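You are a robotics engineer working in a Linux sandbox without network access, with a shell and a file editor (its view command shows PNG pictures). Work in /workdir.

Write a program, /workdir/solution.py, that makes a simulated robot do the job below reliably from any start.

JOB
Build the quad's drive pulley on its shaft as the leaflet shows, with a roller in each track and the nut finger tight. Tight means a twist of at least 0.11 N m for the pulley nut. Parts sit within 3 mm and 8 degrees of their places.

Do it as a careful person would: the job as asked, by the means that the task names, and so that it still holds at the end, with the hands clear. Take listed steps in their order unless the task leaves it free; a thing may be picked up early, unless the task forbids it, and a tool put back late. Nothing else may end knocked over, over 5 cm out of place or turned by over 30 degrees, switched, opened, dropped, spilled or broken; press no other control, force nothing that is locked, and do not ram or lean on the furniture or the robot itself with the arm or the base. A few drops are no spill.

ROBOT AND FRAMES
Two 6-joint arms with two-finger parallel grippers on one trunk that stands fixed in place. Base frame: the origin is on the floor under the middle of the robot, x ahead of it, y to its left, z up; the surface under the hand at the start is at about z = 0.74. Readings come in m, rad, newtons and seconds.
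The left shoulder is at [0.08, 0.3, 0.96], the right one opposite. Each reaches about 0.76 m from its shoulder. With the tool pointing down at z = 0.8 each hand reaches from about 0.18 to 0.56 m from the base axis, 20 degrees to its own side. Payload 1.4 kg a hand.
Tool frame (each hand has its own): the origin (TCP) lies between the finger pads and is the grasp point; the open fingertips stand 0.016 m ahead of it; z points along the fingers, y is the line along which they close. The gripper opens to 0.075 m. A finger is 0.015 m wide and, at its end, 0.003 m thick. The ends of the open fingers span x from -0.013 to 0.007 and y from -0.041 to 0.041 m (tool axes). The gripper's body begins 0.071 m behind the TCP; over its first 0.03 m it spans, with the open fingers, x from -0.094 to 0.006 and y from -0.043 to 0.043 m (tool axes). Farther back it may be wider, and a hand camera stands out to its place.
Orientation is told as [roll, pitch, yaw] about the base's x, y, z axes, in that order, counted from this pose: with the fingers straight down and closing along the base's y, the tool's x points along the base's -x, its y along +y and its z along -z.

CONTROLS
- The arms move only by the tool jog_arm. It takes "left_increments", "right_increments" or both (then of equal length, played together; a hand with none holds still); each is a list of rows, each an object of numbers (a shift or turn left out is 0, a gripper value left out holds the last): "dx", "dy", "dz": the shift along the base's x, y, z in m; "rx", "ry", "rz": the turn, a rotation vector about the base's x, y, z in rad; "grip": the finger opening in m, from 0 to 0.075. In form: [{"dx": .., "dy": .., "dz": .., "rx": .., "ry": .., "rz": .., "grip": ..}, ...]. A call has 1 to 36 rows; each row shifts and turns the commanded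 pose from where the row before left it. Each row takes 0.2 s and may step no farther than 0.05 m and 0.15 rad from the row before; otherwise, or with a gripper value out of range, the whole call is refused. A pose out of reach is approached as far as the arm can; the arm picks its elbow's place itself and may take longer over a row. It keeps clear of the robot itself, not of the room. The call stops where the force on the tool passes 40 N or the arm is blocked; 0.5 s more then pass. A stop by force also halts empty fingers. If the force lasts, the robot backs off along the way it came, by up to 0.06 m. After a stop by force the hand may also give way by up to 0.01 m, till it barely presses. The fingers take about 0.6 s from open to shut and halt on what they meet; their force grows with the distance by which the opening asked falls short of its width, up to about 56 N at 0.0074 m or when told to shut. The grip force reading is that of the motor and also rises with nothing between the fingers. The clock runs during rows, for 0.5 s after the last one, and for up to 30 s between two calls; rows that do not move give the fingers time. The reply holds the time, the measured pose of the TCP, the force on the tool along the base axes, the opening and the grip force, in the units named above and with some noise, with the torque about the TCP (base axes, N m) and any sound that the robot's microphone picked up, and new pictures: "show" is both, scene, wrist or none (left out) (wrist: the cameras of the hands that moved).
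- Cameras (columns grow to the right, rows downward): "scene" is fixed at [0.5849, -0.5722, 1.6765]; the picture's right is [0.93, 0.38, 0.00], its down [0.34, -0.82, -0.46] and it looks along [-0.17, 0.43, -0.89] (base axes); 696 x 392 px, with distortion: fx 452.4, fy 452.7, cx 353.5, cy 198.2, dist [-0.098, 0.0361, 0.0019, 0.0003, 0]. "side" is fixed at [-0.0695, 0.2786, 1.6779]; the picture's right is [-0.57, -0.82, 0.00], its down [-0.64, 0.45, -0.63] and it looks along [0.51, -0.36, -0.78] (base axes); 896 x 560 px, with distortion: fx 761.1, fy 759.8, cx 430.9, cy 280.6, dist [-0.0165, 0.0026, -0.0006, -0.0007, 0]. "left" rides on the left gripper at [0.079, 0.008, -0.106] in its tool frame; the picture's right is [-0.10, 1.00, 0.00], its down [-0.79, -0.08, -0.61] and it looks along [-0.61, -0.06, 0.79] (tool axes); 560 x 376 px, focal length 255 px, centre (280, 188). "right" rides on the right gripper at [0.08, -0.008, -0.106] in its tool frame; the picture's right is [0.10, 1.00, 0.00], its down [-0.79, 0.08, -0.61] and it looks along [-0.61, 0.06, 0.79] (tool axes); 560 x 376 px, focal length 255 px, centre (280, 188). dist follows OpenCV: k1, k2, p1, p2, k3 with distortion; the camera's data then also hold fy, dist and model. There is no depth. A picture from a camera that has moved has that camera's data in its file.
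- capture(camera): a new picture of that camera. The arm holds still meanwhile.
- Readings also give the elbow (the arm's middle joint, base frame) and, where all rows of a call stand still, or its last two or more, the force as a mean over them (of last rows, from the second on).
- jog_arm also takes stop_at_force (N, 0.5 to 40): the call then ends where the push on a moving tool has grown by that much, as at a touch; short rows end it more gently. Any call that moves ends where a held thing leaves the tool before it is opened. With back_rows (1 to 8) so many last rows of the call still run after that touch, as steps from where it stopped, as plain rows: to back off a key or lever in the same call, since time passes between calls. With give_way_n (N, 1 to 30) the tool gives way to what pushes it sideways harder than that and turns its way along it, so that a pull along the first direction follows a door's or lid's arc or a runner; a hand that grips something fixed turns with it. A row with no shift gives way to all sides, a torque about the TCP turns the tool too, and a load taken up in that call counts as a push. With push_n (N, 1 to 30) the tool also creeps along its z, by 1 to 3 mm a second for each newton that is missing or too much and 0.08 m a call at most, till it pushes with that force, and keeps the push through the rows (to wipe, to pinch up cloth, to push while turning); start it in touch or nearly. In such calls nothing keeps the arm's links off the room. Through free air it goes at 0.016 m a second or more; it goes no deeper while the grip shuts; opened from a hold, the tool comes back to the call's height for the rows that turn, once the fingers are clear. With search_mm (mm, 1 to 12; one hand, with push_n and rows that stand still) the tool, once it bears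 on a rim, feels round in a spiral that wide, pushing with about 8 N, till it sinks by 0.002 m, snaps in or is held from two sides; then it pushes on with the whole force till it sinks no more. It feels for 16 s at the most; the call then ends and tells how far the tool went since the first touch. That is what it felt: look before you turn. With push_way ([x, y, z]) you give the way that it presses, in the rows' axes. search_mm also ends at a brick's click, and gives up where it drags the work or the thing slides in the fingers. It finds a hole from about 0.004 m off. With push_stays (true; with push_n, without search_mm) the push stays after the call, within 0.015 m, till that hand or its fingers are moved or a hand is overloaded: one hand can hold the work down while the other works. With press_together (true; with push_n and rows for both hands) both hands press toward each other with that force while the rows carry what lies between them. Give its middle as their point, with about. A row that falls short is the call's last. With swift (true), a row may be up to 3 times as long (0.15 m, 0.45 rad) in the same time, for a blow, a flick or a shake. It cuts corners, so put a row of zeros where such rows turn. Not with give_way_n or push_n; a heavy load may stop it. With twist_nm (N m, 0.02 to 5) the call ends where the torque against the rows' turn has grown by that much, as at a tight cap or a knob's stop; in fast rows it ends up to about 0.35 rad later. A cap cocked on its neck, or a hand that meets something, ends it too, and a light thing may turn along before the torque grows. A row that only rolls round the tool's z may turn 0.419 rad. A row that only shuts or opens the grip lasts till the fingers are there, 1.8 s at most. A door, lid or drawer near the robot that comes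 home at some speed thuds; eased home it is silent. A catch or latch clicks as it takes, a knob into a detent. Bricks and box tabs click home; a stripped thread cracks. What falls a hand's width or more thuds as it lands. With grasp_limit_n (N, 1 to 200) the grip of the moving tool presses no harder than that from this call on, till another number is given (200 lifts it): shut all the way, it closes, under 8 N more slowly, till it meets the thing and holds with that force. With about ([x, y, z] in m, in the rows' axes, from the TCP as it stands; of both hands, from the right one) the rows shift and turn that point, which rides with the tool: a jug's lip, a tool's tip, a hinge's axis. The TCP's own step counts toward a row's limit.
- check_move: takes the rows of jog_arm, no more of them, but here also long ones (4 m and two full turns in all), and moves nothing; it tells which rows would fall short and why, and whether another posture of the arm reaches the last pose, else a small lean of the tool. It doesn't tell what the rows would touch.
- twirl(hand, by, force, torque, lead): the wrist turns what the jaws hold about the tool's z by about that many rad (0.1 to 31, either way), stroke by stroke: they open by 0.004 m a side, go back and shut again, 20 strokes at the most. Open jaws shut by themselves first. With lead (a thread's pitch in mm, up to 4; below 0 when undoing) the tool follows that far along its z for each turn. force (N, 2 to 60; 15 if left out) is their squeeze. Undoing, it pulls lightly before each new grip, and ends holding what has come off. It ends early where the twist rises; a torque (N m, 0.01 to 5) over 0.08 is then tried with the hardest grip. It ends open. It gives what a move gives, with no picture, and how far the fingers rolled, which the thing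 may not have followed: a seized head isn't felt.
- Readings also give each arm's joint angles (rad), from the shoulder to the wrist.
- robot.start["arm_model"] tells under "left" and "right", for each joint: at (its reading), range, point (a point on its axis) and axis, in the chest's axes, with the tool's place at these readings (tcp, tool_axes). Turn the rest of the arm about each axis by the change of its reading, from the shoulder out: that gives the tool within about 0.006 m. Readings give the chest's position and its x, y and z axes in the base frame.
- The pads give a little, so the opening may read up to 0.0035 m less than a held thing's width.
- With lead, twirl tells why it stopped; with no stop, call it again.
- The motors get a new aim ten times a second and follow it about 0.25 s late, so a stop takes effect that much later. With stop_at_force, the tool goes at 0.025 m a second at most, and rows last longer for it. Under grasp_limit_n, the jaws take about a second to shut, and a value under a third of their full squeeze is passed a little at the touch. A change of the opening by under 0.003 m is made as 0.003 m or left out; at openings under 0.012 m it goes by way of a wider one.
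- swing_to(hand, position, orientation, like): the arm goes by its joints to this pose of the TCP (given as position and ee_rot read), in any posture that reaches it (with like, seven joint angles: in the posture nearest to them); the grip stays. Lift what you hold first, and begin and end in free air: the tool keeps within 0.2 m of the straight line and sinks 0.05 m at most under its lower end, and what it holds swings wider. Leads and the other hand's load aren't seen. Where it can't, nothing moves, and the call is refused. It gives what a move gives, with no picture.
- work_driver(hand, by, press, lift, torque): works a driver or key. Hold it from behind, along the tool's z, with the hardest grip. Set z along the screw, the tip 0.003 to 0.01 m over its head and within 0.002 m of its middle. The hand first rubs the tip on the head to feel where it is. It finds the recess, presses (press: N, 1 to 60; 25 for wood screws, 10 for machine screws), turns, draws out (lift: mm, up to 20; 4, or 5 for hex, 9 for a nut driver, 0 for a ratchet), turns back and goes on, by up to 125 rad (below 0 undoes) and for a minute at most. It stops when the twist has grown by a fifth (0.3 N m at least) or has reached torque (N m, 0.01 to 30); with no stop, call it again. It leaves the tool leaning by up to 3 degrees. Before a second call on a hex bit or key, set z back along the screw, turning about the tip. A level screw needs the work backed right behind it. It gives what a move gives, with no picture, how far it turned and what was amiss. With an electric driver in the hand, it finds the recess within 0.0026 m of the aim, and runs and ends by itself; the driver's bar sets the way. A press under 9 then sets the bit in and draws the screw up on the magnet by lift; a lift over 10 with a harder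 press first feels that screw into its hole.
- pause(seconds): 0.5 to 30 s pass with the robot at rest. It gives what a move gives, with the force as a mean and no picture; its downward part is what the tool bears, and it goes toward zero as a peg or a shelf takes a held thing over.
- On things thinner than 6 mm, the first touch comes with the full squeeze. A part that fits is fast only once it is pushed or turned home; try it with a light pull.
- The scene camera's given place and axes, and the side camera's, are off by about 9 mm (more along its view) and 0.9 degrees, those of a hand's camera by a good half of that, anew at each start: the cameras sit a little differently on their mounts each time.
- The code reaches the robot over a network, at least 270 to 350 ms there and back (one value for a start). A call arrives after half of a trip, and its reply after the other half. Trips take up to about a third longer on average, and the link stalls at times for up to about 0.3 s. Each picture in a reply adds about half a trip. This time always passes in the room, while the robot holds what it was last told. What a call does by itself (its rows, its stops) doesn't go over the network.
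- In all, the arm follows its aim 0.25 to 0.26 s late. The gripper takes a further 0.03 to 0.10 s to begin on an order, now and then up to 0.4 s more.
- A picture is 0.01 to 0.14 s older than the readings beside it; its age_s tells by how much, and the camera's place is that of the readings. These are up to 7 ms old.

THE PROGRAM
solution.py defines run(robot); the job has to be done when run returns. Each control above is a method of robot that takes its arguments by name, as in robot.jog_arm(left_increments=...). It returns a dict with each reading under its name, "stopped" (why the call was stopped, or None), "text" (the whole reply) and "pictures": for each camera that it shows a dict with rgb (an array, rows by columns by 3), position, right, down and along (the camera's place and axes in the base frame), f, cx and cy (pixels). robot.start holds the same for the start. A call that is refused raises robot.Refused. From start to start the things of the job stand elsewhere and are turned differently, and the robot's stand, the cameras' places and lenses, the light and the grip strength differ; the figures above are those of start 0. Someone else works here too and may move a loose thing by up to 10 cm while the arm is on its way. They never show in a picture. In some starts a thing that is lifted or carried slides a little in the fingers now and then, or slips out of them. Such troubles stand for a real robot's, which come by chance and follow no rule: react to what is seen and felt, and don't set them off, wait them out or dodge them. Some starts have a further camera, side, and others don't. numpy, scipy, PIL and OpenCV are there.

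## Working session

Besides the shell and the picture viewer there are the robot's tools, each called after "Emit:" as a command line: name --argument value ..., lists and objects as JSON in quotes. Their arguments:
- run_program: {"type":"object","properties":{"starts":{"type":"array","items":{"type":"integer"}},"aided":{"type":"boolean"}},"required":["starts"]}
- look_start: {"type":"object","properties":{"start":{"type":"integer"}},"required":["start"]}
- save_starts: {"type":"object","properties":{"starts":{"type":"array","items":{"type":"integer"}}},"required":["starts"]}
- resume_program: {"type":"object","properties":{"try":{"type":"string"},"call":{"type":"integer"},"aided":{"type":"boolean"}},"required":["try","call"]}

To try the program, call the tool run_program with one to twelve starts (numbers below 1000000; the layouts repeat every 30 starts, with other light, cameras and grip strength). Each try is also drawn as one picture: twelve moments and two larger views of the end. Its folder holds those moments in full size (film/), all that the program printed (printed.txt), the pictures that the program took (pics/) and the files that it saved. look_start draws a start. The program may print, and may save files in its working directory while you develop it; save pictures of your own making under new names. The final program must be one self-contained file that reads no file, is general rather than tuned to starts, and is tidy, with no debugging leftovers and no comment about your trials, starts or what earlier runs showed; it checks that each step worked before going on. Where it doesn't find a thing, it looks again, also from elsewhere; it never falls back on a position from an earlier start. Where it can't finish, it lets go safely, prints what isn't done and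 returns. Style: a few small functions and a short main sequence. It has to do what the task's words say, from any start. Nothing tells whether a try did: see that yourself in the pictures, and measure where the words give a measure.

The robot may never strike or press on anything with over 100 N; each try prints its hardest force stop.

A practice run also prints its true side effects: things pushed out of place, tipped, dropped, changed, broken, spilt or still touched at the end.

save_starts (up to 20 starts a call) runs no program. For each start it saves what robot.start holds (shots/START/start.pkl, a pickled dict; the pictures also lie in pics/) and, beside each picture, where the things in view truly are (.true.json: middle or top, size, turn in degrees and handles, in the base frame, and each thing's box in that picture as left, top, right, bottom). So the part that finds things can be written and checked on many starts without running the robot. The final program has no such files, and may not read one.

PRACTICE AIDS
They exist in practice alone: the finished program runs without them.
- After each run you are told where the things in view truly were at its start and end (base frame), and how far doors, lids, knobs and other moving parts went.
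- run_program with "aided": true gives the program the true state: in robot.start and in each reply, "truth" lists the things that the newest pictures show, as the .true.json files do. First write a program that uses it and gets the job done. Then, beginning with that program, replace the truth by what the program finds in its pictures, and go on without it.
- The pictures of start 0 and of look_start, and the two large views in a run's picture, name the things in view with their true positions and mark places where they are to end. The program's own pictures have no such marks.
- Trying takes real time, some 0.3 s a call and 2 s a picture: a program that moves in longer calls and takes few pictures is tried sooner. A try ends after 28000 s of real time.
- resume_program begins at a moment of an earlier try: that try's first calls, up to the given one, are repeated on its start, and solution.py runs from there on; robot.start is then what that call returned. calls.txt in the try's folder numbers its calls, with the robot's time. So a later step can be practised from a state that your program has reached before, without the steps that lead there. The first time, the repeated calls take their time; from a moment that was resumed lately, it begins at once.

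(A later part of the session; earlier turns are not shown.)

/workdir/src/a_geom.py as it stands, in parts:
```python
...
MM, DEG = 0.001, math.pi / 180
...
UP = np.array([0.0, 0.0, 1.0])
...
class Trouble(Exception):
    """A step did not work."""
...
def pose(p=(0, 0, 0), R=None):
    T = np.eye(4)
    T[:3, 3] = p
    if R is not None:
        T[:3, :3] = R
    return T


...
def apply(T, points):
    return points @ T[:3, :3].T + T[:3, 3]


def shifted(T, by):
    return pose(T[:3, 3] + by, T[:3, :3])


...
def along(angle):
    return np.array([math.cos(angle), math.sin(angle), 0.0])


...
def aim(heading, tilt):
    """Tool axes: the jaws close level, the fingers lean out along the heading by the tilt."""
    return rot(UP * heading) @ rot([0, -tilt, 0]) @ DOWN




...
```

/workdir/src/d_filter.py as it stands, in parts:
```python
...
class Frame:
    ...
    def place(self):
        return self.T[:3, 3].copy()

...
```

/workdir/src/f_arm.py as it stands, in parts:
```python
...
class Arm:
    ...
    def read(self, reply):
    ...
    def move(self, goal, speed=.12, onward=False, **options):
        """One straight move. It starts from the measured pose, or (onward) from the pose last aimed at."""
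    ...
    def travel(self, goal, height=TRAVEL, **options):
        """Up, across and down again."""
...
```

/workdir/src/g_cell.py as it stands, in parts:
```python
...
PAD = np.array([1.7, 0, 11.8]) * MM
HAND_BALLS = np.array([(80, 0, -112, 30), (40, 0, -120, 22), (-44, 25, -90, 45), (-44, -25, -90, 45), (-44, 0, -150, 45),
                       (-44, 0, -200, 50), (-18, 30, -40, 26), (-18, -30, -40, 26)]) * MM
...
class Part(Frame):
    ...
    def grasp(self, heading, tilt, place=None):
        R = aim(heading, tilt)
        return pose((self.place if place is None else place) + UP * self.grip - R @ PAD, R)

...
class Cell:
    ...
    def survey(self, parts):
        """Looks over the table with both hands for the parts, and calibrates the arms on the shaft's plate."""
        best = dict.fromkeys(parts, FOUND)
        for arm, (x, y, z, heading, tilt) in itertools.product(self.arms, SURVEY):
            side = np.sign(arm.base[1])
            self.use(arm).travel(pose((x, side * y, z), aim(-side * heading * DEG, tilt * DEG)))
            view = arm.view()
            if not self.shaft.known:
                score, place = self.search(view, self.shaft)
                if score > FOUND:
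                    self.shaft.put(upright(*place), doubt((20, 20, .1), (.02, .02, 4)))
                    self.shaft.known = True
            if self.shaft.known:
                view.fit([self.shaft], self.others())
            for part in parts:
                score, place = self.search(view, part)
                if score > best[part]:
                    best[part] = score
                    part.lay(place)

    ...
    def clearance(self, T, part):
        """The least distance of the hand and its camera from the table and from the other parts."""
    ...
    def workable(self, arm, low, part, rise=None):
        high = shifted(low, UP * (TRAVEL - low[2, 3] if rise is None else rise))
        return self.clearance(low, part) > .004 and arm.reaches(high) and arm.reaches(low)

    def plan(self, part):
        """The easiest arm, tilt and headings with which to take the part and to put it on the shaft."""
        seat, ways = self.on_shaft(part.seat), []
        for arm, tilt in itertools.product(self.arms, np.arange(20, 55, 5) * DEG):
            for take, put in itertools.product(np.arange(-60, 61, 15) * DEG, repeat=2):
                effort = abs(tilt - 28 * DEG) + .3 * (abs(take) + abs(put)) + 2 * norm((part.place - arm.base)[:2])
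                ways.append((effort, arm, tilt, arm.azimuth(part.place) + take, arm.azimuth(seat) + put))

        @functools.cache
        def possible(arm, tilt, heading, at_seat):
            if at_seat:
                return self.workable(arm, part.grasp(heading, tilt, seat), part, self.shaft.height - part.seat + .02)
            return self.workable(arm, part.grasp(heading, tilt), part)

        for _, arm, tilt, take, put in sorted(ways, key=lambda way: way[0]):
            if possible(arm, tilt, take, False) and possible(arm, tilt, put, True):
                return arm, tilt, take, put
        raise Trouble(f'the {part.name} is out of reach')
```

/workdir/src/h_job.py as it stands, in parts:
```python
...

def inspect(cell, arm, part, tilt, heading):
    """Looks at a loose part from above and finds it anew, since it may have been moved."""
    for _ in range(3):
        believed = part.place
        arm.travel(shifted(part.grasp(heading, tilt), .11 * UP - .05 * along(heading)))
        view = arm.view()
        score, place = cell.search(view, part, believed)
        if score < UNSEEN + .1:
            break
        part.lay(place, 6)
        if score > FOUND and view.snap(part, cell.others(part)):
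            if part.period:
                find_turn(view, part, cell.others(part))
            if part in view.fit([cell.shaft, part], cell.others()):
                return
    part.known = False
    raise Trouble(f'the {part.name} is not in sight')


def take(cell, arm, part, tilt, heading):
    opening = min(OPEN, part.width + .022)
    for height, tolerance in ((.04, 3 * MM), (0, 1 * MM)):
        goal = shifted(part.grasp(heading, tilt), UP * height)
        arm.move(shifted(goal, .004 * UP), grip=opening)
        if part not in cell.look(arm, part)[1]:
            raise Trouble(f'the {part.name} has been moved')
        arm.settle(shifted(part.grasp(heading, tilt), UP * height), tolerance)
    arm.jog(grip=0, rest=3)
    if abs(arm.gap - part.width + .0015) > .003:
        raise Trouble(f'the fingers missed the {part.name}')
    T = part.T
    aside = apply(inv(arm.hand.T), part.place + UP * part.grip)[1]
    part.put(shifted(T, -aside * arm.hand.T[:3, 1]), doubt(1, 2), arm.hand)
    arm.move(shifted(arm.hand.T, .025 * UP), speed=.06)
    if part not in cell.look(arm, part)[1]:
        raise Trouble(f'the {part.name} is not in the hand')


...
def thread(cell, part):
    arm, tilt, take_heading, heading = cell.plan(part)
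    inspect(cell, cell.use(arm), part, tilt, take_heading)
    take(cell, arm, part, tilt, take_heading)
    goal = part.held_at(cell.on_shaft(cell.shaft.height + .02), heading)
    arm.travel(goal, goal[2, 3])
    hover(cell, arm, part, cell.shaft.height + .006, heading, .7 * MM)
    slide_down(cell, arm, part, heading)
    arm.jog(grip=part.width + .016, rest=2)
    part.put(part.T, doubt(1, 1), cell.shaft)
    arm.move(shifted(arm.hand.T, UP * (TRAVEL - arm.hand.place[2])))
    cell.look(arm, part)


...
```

View /workdir/tmp/a.png

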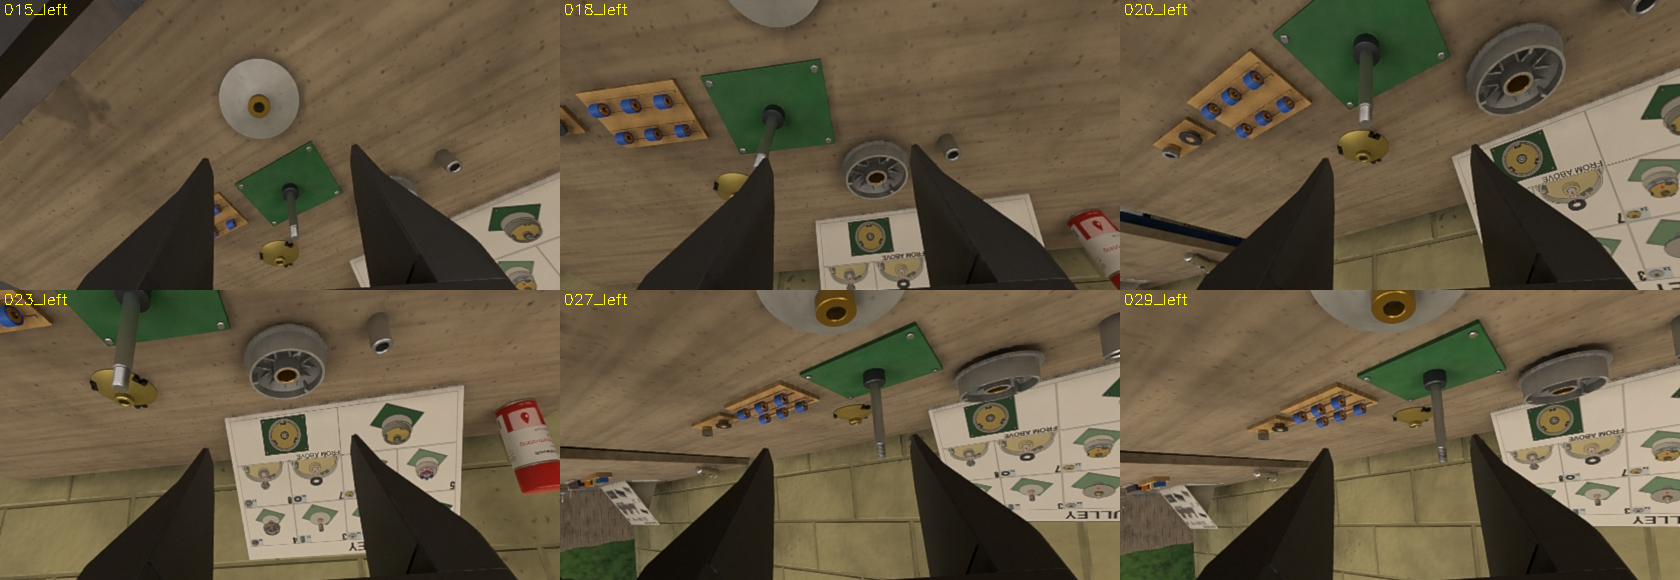

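```bash
cd /workdir/src && python - <<'E'
s=open('g_cell.py').read()
a=s.index('HAND_BALLS'); b=s.index('GRID =')
s=s[:a]+'''HAND_BALLS = np.array([(80, 0, -112, 30), (40, 0, -120, 22), (-44, 0, -140, 45), (-44, 0, -200, 50)] +
                      [(x, side * y, z, r) for side in (-1, 1) for x, y, z, r in
                       ((-15, 30, -92, 22), (-72, 30, -92, 22), (-10, 32, -40, 17), (-40, 36, -55, 19), (0, 25, 5, 9))]) * MM
'''+s[b:]
s=s.replace("(.02, .02, 4)","(.02, .02, 2)")
s=s.replace('''    def plan(self, part):''','''    def viewpoint(self, arm, point, heading, distance=.23):
        """A pose from which the camera has a point in the free part of its picture."""
        sight = apply(arm.camera.local, distance * np.array([0, -.34, .94]))
        for tilt, back in itertools.product(np.arange(15, 50, 5) * DEG, (0, .03, .06)):
            R = aim(heading, tilt)
            T = pose(point - R @ sight + back * (UP - along(heading)), R)
            if self.workable(arm, T, None) and self.clearance(T, None) > .02:
                return T
        raise Trouble('there is no room to look')

    def plan(self, part):''')
open('g_cell.py','w').write(s)
s=open('h_job.py').read()
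s=s.replace("arm.travel(shifted(part.grasp(heading, tilt), .11 * UP - .05 * along(heading)))","arm.travel(cell.viewpoint(arm, believed + UP * part.height / 2, heading))")
s=s.replace("def inspect(cell, arm, part, tilt, heading)","def inspect(cell, arm, part, heading)").replace("part, tilt, take_heading)\n    take","part, take_heading)\n    take")
s=s.replace("        arm.move(shifted(goal, .004 * UP), grip=opening)","        arm.travel(shifted(goal, .004 * UP), arm.hand.place[2], grip=opening)")
open('h_job.py','w').write(s)
E
../dev/mk
```

```text
913 solution.py
```

Emit:
run_program --starts '[4]' --aided true

```text
start 4: the program ran to its end; ended at 209 s after 152 calls; force stops 0; side effects: none; picture: runs/011_start4/film.png
truly, at the start (base frame, m): finned sheave middle [0.341, 0.144, 0.755], turned 167.0 degrees; pulley sleeve middle [0.581, 0.346, 0.76], turned 115.0 degrees; sliding sheave middle [0.614, 0.235, 0.759], turned -114.0 degrees; roller weight middle [0.455, -0.031, 0.757], turned 0.0 degrees; roller weight middle [0.455, -0.075, 0.757], turned 0.0 degrees; roller weight middle [0.455, -0.119, 0.757], turned 0.0 degrees; roller weight middle [0.499, -0.031, 0.757], turned 0.0 degrees; roller weight middle [0.499, -0.075, 0.757], turned 0.0 degrees; roller weight middle [0.499, -0.119, 0.757], turned 0.0 degrees; ramp plate middle [0.642, -0.013, 0.752], turned -32.0 degrees; pulley washer middle [0.468, -0.197, 0.758], turned -90.0 degrees; pulley nut middle [0.468, -0.253, 0.761], turned -90.0 degrees
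truly, at the end (base frame, m): finned sheave middle [0.498, 0.1, 0.777], turned 170.0 degrees; pulley sleeve middle [0.498, 0.1, 0.812], turned 91.0 degrees; sliding sheave middle [0.498, 0.099, 0.811], turned -132.0 degrees; roller weight middle [0.455, -0.031, 0.757], turned 0.0 degrees; roller weight middle [0.455, -0.075, 0.757], turned 0.0 degrees; roller weight middle [0.455, -0.119, 0.757], turned 0.0 degrees; roller weight middle [0.499, -0.031, 0.757], turned 0.0 degrees; roller weight middle [0.499, -0.075, 0.757], turned 0.0 degrees; roller weight middle [0.499, -0.119, 0.757], turned 0.0 degrees; ramp plate middle [0.642, -0.013, 0.752], turned -32.0 degrees; pulley washer middle [0.468, -0.197, 0.758], turned -90.0 degrees; pulley nut middle [0.468, -0.253, 0.761], turned -90.0 degrees; pulley leaflet middle [0.837, 0.322, 0.873], turned -87.0 degrees
```

```bash
cd /workdir/dev && sed -n '/^PLAN/,$p' ../runs/011_start4/log.txt | cut -c1-170 | head -90
```

```text
PLAN finned sheave [351.0 158.0 740.0] left [ 30.0 -26.0 -23.9]
19 38s l inspect/travel d[-121.1  -71.5  -41.8] lag[ 2.7  0.3  3.3 -0.2 -1.2  0.8] F[-0.3  0.6 -0.3] Tz0.03 g74.9 
20 39s l inspect/travel d[ -3.4  -0.0 -56.0] lag[-1.4  1.5 -0.7  0.4  0.5  0.3] F[-2.8  1.6  0.1] Tz0.06 g74.9 
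  v10 c21 thread/inspect: shaft 0.41 [495.6 105.7] | finned 0.63 [335.3 148.9 740.2] l0.2 y0.0 err[-5.8  4.9  0.2] t0 y167.0
22 41s l take/travel d[  5.7 -19.4   1.6] lag[-0.6 -0.2 -2.1 -0.0  0.4 -0.4] F[ 3.9 -1.4 -0.2] Tz0.04 g74.9 
23 43s l take/travel d[  0.7   0.2 -42.5] lag[ 0.4 -1.3  3.2 -0.5 -0.2 -0.1] F[0.6 0.5 2.7] Tz-0.07 g51.2 
  v11 c24 thread/take: shaft 0.43 [495.4 105.6] | finned 0.57 [334.9 149.0 740.3] l0.5 y0.0 err[-6.2  5.1  0.3] t0 y167.0
25 45s l take/settle d[-0.9  1.6 -5.7] lag[ 0.5  0.5 -0.8 -0.1 -0.1 -0.1] F[-1.5  0.4  2.4] Tz0.02 g51.2 
26 46s l take/travel d[ -0.5  -0.5 -35.8] lag[ 0.5 -0.6 -0.2  0.3 -0.1  0.2] F[-0.1  0.9  2.2] Tz-0.08 g51.2 
  v12 c27 thread/take: shaft 0.41 [496.0 105.0] | finned 0.54 [335.5 148.5 740.2] l0.5 y0.0 err[-5.6  4.5  0.2] t0 y167.0
28 48s l take/settle d[-0.1 -0.1 -3.2] lag[-0.9  0.6 -0.4  0.4  0.1  0.1] F[0.2 0.2 1.9] Tz-0.04 g51.2 
29 49s l take/settle d[ 0.8 -0.6  0.3] lag[-0.1 -0.0 -0.2 -0.1 -0.1  0.1] F[ 0.9 -0.6  0.8] Tz0.01 g51.2 
30 51s l thread/take d[0.0 0.0 0.0] lag[ 1.0 -1.3  0.5 -0.5 -0.3 -0.4] F[-0.6 -0.7  0.6] Tz-0.01 g29.0 
31 53s l thread/take d[ 0.0 -0.0 25.3] lag[-8.0  3.8 -8.2  0.9  1.6 -0.1] F[ 0.1  0.6 -3.0] Tz0.04 g29.0 finn[-170.0   47.1   17.3] 1.4 
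  v13 c32 thread/take: shaft 0.44 [496.0 105.2] | finned 0.53 [-170.5   46.2   17.1] l2.6 y-1.9 err[-5.9  4.5  0.1] t2 y167.0
33 56s l thread/travel d[ -0.1   0.0 125.0] lag[ 2.1 -1.2 -0.9 -0.0 -0.0  0.0] F[ 3.8 -2.1 -1.8] Tz-0.04 g29.0 finn[-168.1   45.2  141.3] 2.5 
34 58s l thread/travel d[166.4 -45.8  -1.7] lag[-0.8 -1.2  2.1 -0.4 -0.3  0.0] F[-8.1  3.2 -2.9] Tz-0.08 g29.0 finn[ -0.4  -1.4 144.1] 0.6 
  v14 c35 thread/hover: shaft(NO) 0.00 [496.0 105.2] | finned 0.54 [  0.1  -1.7 143.8] l0.7 y1.0 err[-2.0  6.7  3.8] t1 y170.0
36 60s l hover/settle d[  0.2   1.3 -16.6] lag[-0.4 -0.4  2.1 -0.0  0.1 -0.1] F[-0.7  0.8 -1.5] Tz0.03 g29.0 finn[ -0.5  -0.4 129.4] 0.1 
  v15 c37 thread/hover: shaft 0.53 [496.8 104.4] | finned 0.53 [ -2.1  -0.9 127.8] l0.2 y0.8 err[-3.3  5.5  1.8] t1 y170.0
38 63s l hover/settle d[ 2.0  0.9 -0.5] lag[-0.6  1.0 -1.1  0.1  0.2  0.0] F[-1.0 -0.5 -1.3] Tz-0.02 g29.0 finn[ -0.7   1.1 126.3] 0.3 
  v16 c39 thread/hover: shaft 0.53 [496.7 104.4] | finned 0.53 [ -0.9   0.8 126.5] l0.2 y1.0 err[-3.1  5.2  2.4] t1 y170.0
40 65s l hover/settle d[ 0.7 -0.7  0.8] lag[-1.7 -1.1 -1.7  0.1  0.3 -0.1] F[-0.8 -0.1 -0.4] Tz-0.07 g29.0 finn[ -1.8  -1.0 125.6] 0.3 
  v17 c41 thread/hover: shaft 0.51 [496.7 104.5] | finned 0.53 [ -0.8   0.6 125.9] l0.2 y1.0 err[-3.0  5.1  1.9] t1 y170.0
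42 67s l hover/settle d[ 0.6 -0.6  1.4] lag[-0.2 -1.9 -0.4 -0.0  0.1 -0.1] F[-8.0  3.4 -3.0] Tz-0.04 g29.0 finn[ -0.2  -1.9 127.0] 0.1 
  v18 c43 thread/hover: shaft 0.53 [496.7 104.5] | finned 0.52 [  0.7  -0.6 127.0] l0.0 y1.0 err[-3.6  4.9  2.0] t1 y170.0
44 70s l hover/settle d[-0.7  0.6  0.3] lag[ 0.3 -1.7  0.6 -0.0 -0.1 -0.3] F[ 5.5 -2.2 -0.9] Tz0.09 g29.0 finn[  0.4  -1.7 127.9] 0.1 
45 71s l thread/slide_down d[-0.3  1.7 -8.6] lag[ 0.5  1.4  0.9  0.0 -0.2  0.3] F[ 0.9 -2.1  0.0] Tz0.00 g29.0 finn[  0.7   1.5 120.2] 0.2 
46 72s l thread/slide_down d[-0.5 -1.4 -6.9] lag[-0.7  1.1  4.1  0.0  0.0  0.2] F[-0.3  0.1  0.2] Tz0.00 g29.0 finn[ -0.8   1.2 117.4] 0.1 
47 73s l thread/slide_down d[  0.7  -1.1 -10.1] lag[-0.7 -0.0 -4.0  0.2  0.5  0.1] F[-1.2  0.3  1.3] Tz-0.02 g29.0 finn[ -1.0   0.1 103.4] 0.6 
48 74s l thread/slide_down d[ 0.7  0.0 -2.1] lag[0.0 0.5 1.2 0.0 0.3 0.1] F[ 1.2 -0.9  3.9] Tz0.01 g29.0 finn[ -0.2   0.5 102.6] 0.3 
49 76s l thread/slide_down d[-0.0  0.0 -6.0] lag[-0.7  0.5 -2.2 -0.0  0.2 -0.1] F[ 6.5 -3.1 -1.3] Tz0.06 g29.0 finn[-0.8  0.5 93.1] 0.2 
50 77s l thread/slide_down d[-0.0 -0.0 -6.1] lag[-1.3  0.8 -0.7 -0.2 -0.1 -0.1] F[ 3.1 -2.9 -0.9] Tz0.08 g29.0 finn[-1.2  0.7 88.6] 0.2 
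51 78s l thread/slide_down d[-0.0 -0.0 -6.0] lag[-1.2  0.8 -0.4 -0.2 -0.2 -0.1] F[0.6 0.2 0.6] Tz-0.04 g29.0 finn[-1.1  0.6 82.9] 0.3 
52 79s l thread/slide_down d[-0.0 -0.0 -6.0] lag[-1.7  1.4 -1.1 -0.1 -0.1 -0.0] F[ 0.4 -0.6 -0.3] Tz-0.01 g29.0 finn[-1.6  1.3 76.2] 0.1 
53 80s l thread/slide_down d[-0.0 -0.0 -6.0] lag[-1.8  0.4 -0.2 -0.1 -0.1 -0.1] F[-0.8  0.7  0.2] Tz-0.04 g29.0 finn[-1.7  0.4 71.1] 0.1 
54 82s l thread/slide_down d[-0.0 -0.0 -6.0] lag[-1.8  0.4 -0.4 -0.1 -0.1 -0.1] F[-0.2  0.8  0.4] Tz0.02 g29.0 finn[-1.7  0.4 64.9] 0.1 
55 83s l thread/slide_down d[-0.0 -0.0 -6.0] lag[-0.9  1.1 -0.1 -0.1 -0.2 -0.0] F[-3.3  0.8 -0.7] Tz0.01 g29.0 finn[-0.8  1.0 59.2] 0.2 
56 84s l thread/slide_down d[-0.0 -0.0 -6.0] lag[-1.3  0.2  0.2 -0.1 -0.2 -0.1] F[-0.3 -0.6 -0.7] Tz0.03 g29.0 finn[-1.2  0.1 53.5] 0.2 
57 86s l thread/slide_down d[-0.0 -0.0 -6.0] lag[-1.5  1.4 -0.8 -0.1 -0.1 -0.0] F[-4.1  1.6  1.3] Tz0.00 g29.0 finn[-1.4  1.3 46.5] 0.1 
58 87s l thread/slide_down d[-0.0 -0.0 -6.0] lag[-1.2  1.0 -0.3 -0.1 -0.1 -0.1] F[-0.3  0.0  0.2] Tz-0.01 g29.0 finn[-1.2  0.8 41.0] 0.2 
59 88s l thread/slide_down d[-0.0  0.0 -6.0] lag[-2.1 -0.4 -0.1 -0.1 -0.2 -0.2] F[-2.8  2.9  0.0] Tz-0.04 g29.0 finn[-2.0 -0.5 35.2] 0.2 
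60 89s l thread/slide_down d[-0.0  0.0 -6.0] lag[-1.3  0.3 -0.3 -0.1 -0.2 -0.1] F[-0.1  0.0 -0.9] Tz0.00 g29.0 finn[-1.2  0.2 29.0] 0.2 
61 90s l thread/slide_down d[-0.0  0.0 -6.0] lag[-1.7 -0.6  2.0 -0.1 -0.2 -0.2] F[-5.3  3.5  1.8] Tz-0.03 g29.0 finn[-1.6 -0.7 25.3] 0.3 
62 92s l thread/slide_down d[-0.0  0.0 -6.0] lag[-1.3  0.9  7.0 -0.2 -0.1 -0.1] F[-1.6  0.5  4.6] Tz0.01 g29.0 finn[-1.2  0.8 24.2] 0.2 
63 93s l thread/slide_down d[-0.0  0.0 -6.0] lag[-0.7  1.1 13.2 -0.2 -0.3 -0.0] F[-7.3  2.5  7.4] Tz0.02 g29.0 finn[-0.5  0.9 24.4] 0.3 
  v19 c64 thread/slide_down: shaft 0.43 [496.9 104.3] | finned 0.50 [-1.1  1.0 24.8] l1.1 y0.6 err[-2.3  5.0  2.8] t1 y170.0
65 96s l thread d[0.0 0.0 0.0] lag[ 9.3 -4.9 14.8 -1.3 -2.6 -0.2] F[-1.4  0.5  2.3] Tz0.00 g45.2 finn[10.9 -4.9 26.5] 2.7 
66 98s l thread d[  0.1  -0.0 117.8] lag[ -3.4   2.7 -14.4   0.6   1.2   0.0] F[-0.6  0.3 -2.0] Tz0.05 g45.2 
  v20 c67 thread: shaft 0.42 [496.9 104.4] | finned(NO) 0.04 [10.9 -4.9 26.5] l2.7 y0.5 err[ 9.0 -0.5  4.4] t0 y170.0
PLAN sleeve [579.0 350.0 740.0] left [ 30.0   5.5 -24.1]
68 100s l inspect/travel d[ 0.0 -0.0 13.3] lag[ 1.3 -0.6  0.4 -0.0 -0.1  0.0] F[-0.6  0.2 -0.7] Tz0.02 g45.2 
69 102s l inspect/travel d[ 53.4 246.3  -2.1] lag[-0.4  0.3  6.3  0.3 -0.8 -0.2] F[-11.1  -0.7  -3.6] Tz0.05 g45.2 
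70 104s l inspect/travel d[  0.5  -0.7 -54.1] lag[-0.3  0.5  0.1  0.0  0.4  0.1] F[-10.0  -0.8  -1.3] Tz0.00 g45.2 
  v21 c71 thread/inspect: shaft(NO) 0.00 [496.8 104.4] | sleeve 0.37 [577.1 353.2 740.0] l0.1 y-0.0 err[-3.9  7.2 -0.0] t0 y115.0
72 106s l take/travel d[21.3  6.0  1.5] lag[ 1.3 -2.1 -4.3 -0.1  0.2  0.1] F[8.7 0.6 1.2] Tz0.03 g45.2 
73 107s l take/travel d[ -1.3   2.1 -44.6] lag[ 0.3  0.6  4.0  0.0 -0.2  0.2] F[0.9 0.2 1.5] Tz0.02 g45.2 
  v22 c74 thread/take: shaft(NO) 0.00 [497.0 104.1] | sleeve 0.44 [576.6 353.5 740.0] l0.1 y-0.0 err[-4.4  7.5  0.0] t0 y115.0
75 110s l take/settle d[-0.7  0.6 -6.4] lag[-0.1 -0.7  0.7  0.1 -0.0 -0.2] F[-4.8 -0.9  2.0] Tz-0.01 g45.2 
76 111s l take/travel d[  0.1   0.7 -36.8] lag[ 1.1  0.7  0.2  0.1  0.0 -0.1] F[-1.7  0.0  2.2] Tz0.00 g45.2 
  v23 c77 thread/take: shaft(NO) 0.00 [497.5 103.7] | sleeve 0.37 [577.0 353.2 740.1] l0.1 y-0.0 err[-4.0  7.2  0.1] t0 y115.0
78 113s l take/settle d[-0.5 -1.2 -2.8] lag[ 0.4  1.5  0.3  0.1 -0.1 -0.0] F[ 0.4 -0.1  1.3] Tz0.01 g45.2 
79 114s l take/settle d[-0.4 -1.5 -0.3] lag[-0.5 -0.2 -0.9  0.1  0.0 -0.2] F[ 5.7  0.4 -0.1] Tz-0.08 g45.2 
80 115s l take/settle d[0.5 0.2 0.9] lag[-1.2  0.7 -2.0 -0.2  0.0  0.2] F[-0.8 -0.5  1.4] Tz0.03 g45.2 
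81 116s l take/settle d[ 1.2 -0.7  2.0] lag[-0.8 -0.5 -0.5 -0.1  0.0  0.1] F[ 2.0  0.1 -0.7] Tz-0.03 g45.2 
82 118s l thread/take d[0.0 0.0 0.0] lag[-0.5 -0.8 -0.9 -0.2  0.0  0.1] F[-0.2  0.2  0.1] Tz-0.02 g23.1 
83 119s l thread/take d[-0.0 -0.0 25.0] lag[-5.6 -1.3 -9.7 -0.0  1.4 -0.1] F[ 1.4  0.2 -2.9] Tz-0.04 g23.1 slee[ 72.9 247.4  15.6] 1.4 
  v24 c84 thread/take: shaft(NO) 0.00 [497.4 103.8] | sleeve 0.38 [ 71.9 247.5  17.2] l0.8 y0.4 err[-4.4  5.3  2.2] t2 y115.0
85 123s l thread/travel d[ -0.0  -0.0 124.0] lag[ 2.9  0.3 -0.7  0.0 -0.1 -0.0] F[-2.2 -1.3 -2.7] Tz0.04 g23.1 slee[ 75.1 247.9 141.2] 0.7 
86 125s l thread/travel d[ -78.3 -248.5    0.1] lag[-1.4  1.2  4.3 -0.3 -0.3 -0.4] F[-4.6  2.4 -3.0] Tz-0.08 g23.1 slee[ -1.0   1.0 146.2] 0.4 
  v25 c87 thread/hover: shaft 0.45 [497.5 103.8] | sleeve 0.29 [ -1.6   2.1 146.8] l1.6 y-29.4 err[-3.4  5.3  3.8] t0 y85.0
88 128s l hover/settle d[  2.3  -3.0 -19.7] lag[ 2.5  2.0  3.1  0.1 -0.4  0.3] F[ 6.5 -3.0  0.8] Tz-0.09 g23.1 slee[  2.8   2.0 130.5] 0.4 
  v26 c89 thread/hover: shaft 0.47 [497.3 103.9] | sleeve 0.32 [  3.3   1.8 130.7] l1.1 y-28.4 err[-3.7  5.9  3.6] t1 y86.0
90 130s l hover/settle d[-2.6 -2.1 -3.4] lag[-0.5  0.4 -0.3  0.3  0.1  0.1] F[-7.9  4.1 -2.1] Tz-0.01 g23.1 slee[ -0.6   0.6 127.1] 0.3 
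  v27 c91 thread/hover: shaft 0.46 [497.2 104.0] | sleeve 0.32 [ -0.5   0.4 127.6] l0.5 y-28.5 err[-4.4  5.5  3.6] t3 y85.0
92 132s l hover/settle d[ 0.8 -0.5 -0.4] lag[ 0.7 -0.2  0.0  0.1 -0.1  0.0] F[-3.1  0.6 -2.0] Tz-0.05 g23.1 slee[  0.8  -0.2 127.3] 0.1 
  v28 c93 thread/hover: shaft 0.47 [497.1 104.1] | sleeve 0.34 [  0.9  -0.2 127.7] l0.5 y-28.4 err[-4.2  6.0  4.6] t3 y85.0
94 134s l hover/settle d[-0.6  0.2 -0.4] lag[ 0.2  0.7  0.2 -0.2 -0.2  0.1] F[-1.9 -0.1  0.2] Tz0.00 g23.1 slee[  0.3   0.6 127.5] 0.3 
  v29 c95 thread/hover: shaft 0.43 [497.1 104.2] | sleeve 0.32 [ -0.0   0.1 127.6] l0.5 y-28.4 err[-4.1  6.3  4.5] t3 y85.0
96 137s l thread/slide_down d[ 0.3 -0.3 -8.4] lag[-0.3  0.3  3.0 -0.1  0.1  0.1] F[ 4.8 -2.6  2.5] Tz0.00 g23.1 slee[ -0.3   0.2 122.3] 0.2 
97 138s l thread/slide_down d[ 0.3 -0.2 -9.0] lag[-1.5  0.1 -2.0  0.1  0.4  0.0] F[ 0.0  0.8 -0.3] Tz-0.04 g23.1 slee[ -1.8   0.2 111.3] 0.4 
98 139s l thread/slide_down d[ 1.5 -0.1 -4.0] lag[-1.2  0.5 -0.2  0.3  0.4  0.1] F[-0.4 -0.3 -0.4] Tz0.02 g23.1 slee[ -1.5   0.7 107.1] 0.5 
99 140s l thread/slide_down d[ 1.2 -0.5 -5.8] lag[-1.8  0.3 -0.9  0.1  0.1 -0.1] F[-2.2  0.6 -1.0] Tz0.01 g23.1 slee[ -1.9   0.4 100.4] 0.2 
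100 141s l thread/slide_down d[ 0.0  0.0 -6.0] lag[-2.2  0.7  0.6  0.1  0.1 -0.1] F[0.3 0.0 1.2] Tz0.00 g23.1 slee[-2.2  0.8 95.9] 0.2 
101 142s l thread/slide_down d[-0.0  0.0 -6.0] lag[-2.1  0.8  2.8  0.2  0.1 -0.2] F[1.6 0.0 2.3] Tz0.02 g23.1 slee[-2.2  0.9 92.2] 0.2 
102 144s l thread/slide_down d[-0.0  0.0 -6.0] lag[-2.2  0.8  7.5  0.2  0.2 -0.2] F[-0.8  0.5  5.6] Tz0.02 g23.1 slee[-2.3  0.9 90.8] 0.3 
103 145s l thread/slide_down d[-0.0  0.0 -6.0] lag[-2.6  1.0 11.2  0.1 -0.1 -0.2] F[-1.7  1.0  6.3] Tz0.02 g23.1 slee[-2.6  1.0 88.5] 0.1 
  v30 c104 thread/slide_down: shaft 0.49 [496.9 104.3] | sleeve 0.23 [-2.0  1.0 89.4] l0.7 y-28.8 err[-4.3  6.3  4.3] t4 y85.0
105 148s l thread d[0.0 0.0 0.0] lag[ 3.5 -2.1  7.3 -0.4 -1.2 -0.1] F[ 0.5 -0.3  2.5] Tz-0.01 g39.9 slee[ 4.8 -2.3 85.4] 1.8 
106 149s l thread d[ 0.0 -0.0 57.4] lag[ 0.5 -0.3 -9.5  0.1  0.2  0.0] F[-0.6 -0.1 -1.1] Tz-0.01 g39.9 
```

```bash
cd /workdir/dev && ./vs '011*' "(60,0,500,260)" 2 1 13 16 19 24 28 30; sed -n '/^PLAN slid/,$p' ../runs/011_start4/log.txt | cut -c1-170 | grep -v settle | tail -24
```

```text
125 176s l thread/travel d[-104.9 -138.3   -5.5] lag[-1.1  3.7 -3.3  0.4  1.1  0.2] F[ 7.5 -2.8 -3.0] Tz-0.01 g32.3 slid[ -2.2   4.3 138.4] 1.1 
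  v36 c126 thread/hover: shaft 0.00 [497.1 103.8] | slidin 0.46 [ -3.6   4.5 136.6] l1.4 y19.2 err[-3.1  5.2  2.5] t2 y-132.0
  v37 c128 thread/hover: shaft(NO) 0.00 [497.1 103.8] | slidin 0.47 [  0.6   2.4 128.3] l0.4 y19.2 err[-3.4  4.2  2.2] t0 y-132.0
  v38 c130 thread/hover: shaft 0.00 [497.0 103.9] | slidin 0.47 [ -0.3   1.5 128.3] l0.3 y19.2 err[-3.3  4.3  2.2] t0 y-132.0
  v39 c132 thread/hover: shaft 0.00 [497.0 103.9] | slidin 0.46 [ -0.1  -0.5 128.3] l0.2 y19.2 err[-3.1  5.4  1.2] t0 y-132.0
  v40 c134 thread/hover: shaft 0.00 [497.0 103.9] | slidin 0.46 [ -0.1  -0.2 127.9] l0.1 y19.2 err[-3.0  5.7  1.8] t0 y-132.0
135 188s l thread/slide_down d[ 0.0  0.1 -8.6] lag[ 1.1 -0.7  3.0 -0.1 -0.1  0.1] F[ 0.5 -0.6 -1.6] Tz-0.02 g32.3 slid[  1.2  -0.8 122.3] 0.2 
136 189s l thread/slide_down d[-1.1  0.7 -9.1] lag[-0.0  0.9 -0.2 -0.1 -0.0  0.2] F[ 4.5 -1.7 -2.5] Tz0.02 g32.3 slid[ -0.0   0.8 113.1] 0.1 
137 190s l thread/slide_down d[ 0.0 -0.9 -5.8] lag[-0.8 -0.2 -1.0  0.1 -0.3 -0.3] F[-1.7  1.5 -2.0] Tz-0.07 g32.3 slid[ -0.5  -0.2 106.3] 0.3 
138 191s l thread/slide_down d[ 0.8  0.2 -5.0] lag[-1.1  0.2 -0.6  0.1  0.3 -0.3] F[-0.5 -0.2 -3.6] Tz0.00 g32.3 slid[ -1.3   0.3 100.7] 0.3 
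139 192s l thread/slide_down d[-0.0  0.0 -6.0] lag[-0.4  0.3  1.2  0.1  0.1 -0.3] F[ 0.9  0.0 -2.2] Tz-0.01 g32.3 slid[-0.5  0.4 96.5] 0.2 
140 193s l thread/slide_down d[-0.0  0.0 -6.0] lag[-0.6  0.4  2.6  0.2  0.3 -0.3] F[-1.6  1.1 -1.9] Tz0.01 g32.3 slid[-0.8  0.5 91.9] 0.3 
141 195s l thread/slide_down d[-0.0  0.0 -6.0] lag[-0.6  0.3 -0.0  0.2  0.3 -0.3] F[-0.3  0.0 -2.6] Tz-0.02 g32.3 slid[-0.8  0.5 83.3] 0.4 
142 196s l thread/slide_down d[-0.0  0.0 -6.0] lag[-1.1  0.6  0.4  0.3  0.4 -0.3] F[ 0.1  0.0 -3.2] Tz-0.02 g32.3 slid[-1.4  0.7 77.7] 0.5 
143 197s l thread/slide_down d[-0.0  0.0 -6.0] lag[-0.8  0.4  0.6  0.3  0.4 -0.3] F[-0.6  0.1 -1.7] Tz0.04 g32.3 slid[-1.1  0.6 71.9] 0.4 
144 198s l thread/slide_down d[-0.0  0.0 -6.0] lag[-1.5 -0.4  0.9  0.3  0.5 -0.4] F[-0.4  0.2 -2.8] Tz0.02 g32.3 slid[-1.8 -0.2 66.3] 0.5 
145 199s l thread/slide_down d[-0.0  0.0 -6.0] lag[-1.9 -0.2  0.7  0.3  0.5 -0.4] F[-0.1 -0.4 -3.1] Tz0.00 g32.3 slid[-2.3  0.0 60.1] 0.5 
146 201s l thread/slide_down d[-0.0  0.0 -6.0] lag[-1.6  0.7  1.4  0.2  0.2 -0.3] F[-0.1  0.0 -2.9] Tz0.01 g32.3 slid[-1.8  0.8 54.8] 0.3 
147 202s l thread/slide_down d[-0.0  0.0 -6.0] lag[-1.1  0.5  7.2  0.1  0.1 -0.3] F[-0.4 -0.2  1.1] Tz-0.02 g32.3 slid[-1.2  0.6 54.5] 0.2 
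148 203s l thread/slide_down d[ 0.0  0.0 -6.0] lag[-0.8  0.4 13.0  0.1  0.0 -0.3] F[-1.8  1.5  3.6] Tz-0.01 g32.3 slid[-0.9  0.4 54.3] 0.1 
  v41 c149 thread/slide_down: shaft 0.00 [497.1 103.8] | slidin 0.51 [-1.2  0.2 53.6] l0.2 y18.8 err[-3.0  5.0  1.5] t1 y-132.0
150 206s l thread d[0.0 0.0 0.0] lag[ 7.7 -4.6 15.3 -1.1 -2.4 -0.3] F[-1.0  0.2  0.2] Tz0.02 g49.5 slid[ 9.7 -4.9 56.0] 2.5 
151 207s l thread d[-0.0  0.0 82.8] lag[ 2.3  0.0 -5.9 -0.0 -0.1  0.1] F[-0.9  0.7 -2.1] Tz-0.03 g49.5 
  v42 c152 thread: shaft(NO) 0.00 [497.1 103.8] | slidin(NO) 0.01 [ 9.7 -4.9 56.0] l2.5 y18.9 err[8.0 0.3 3.9] t0 y-132.0
```

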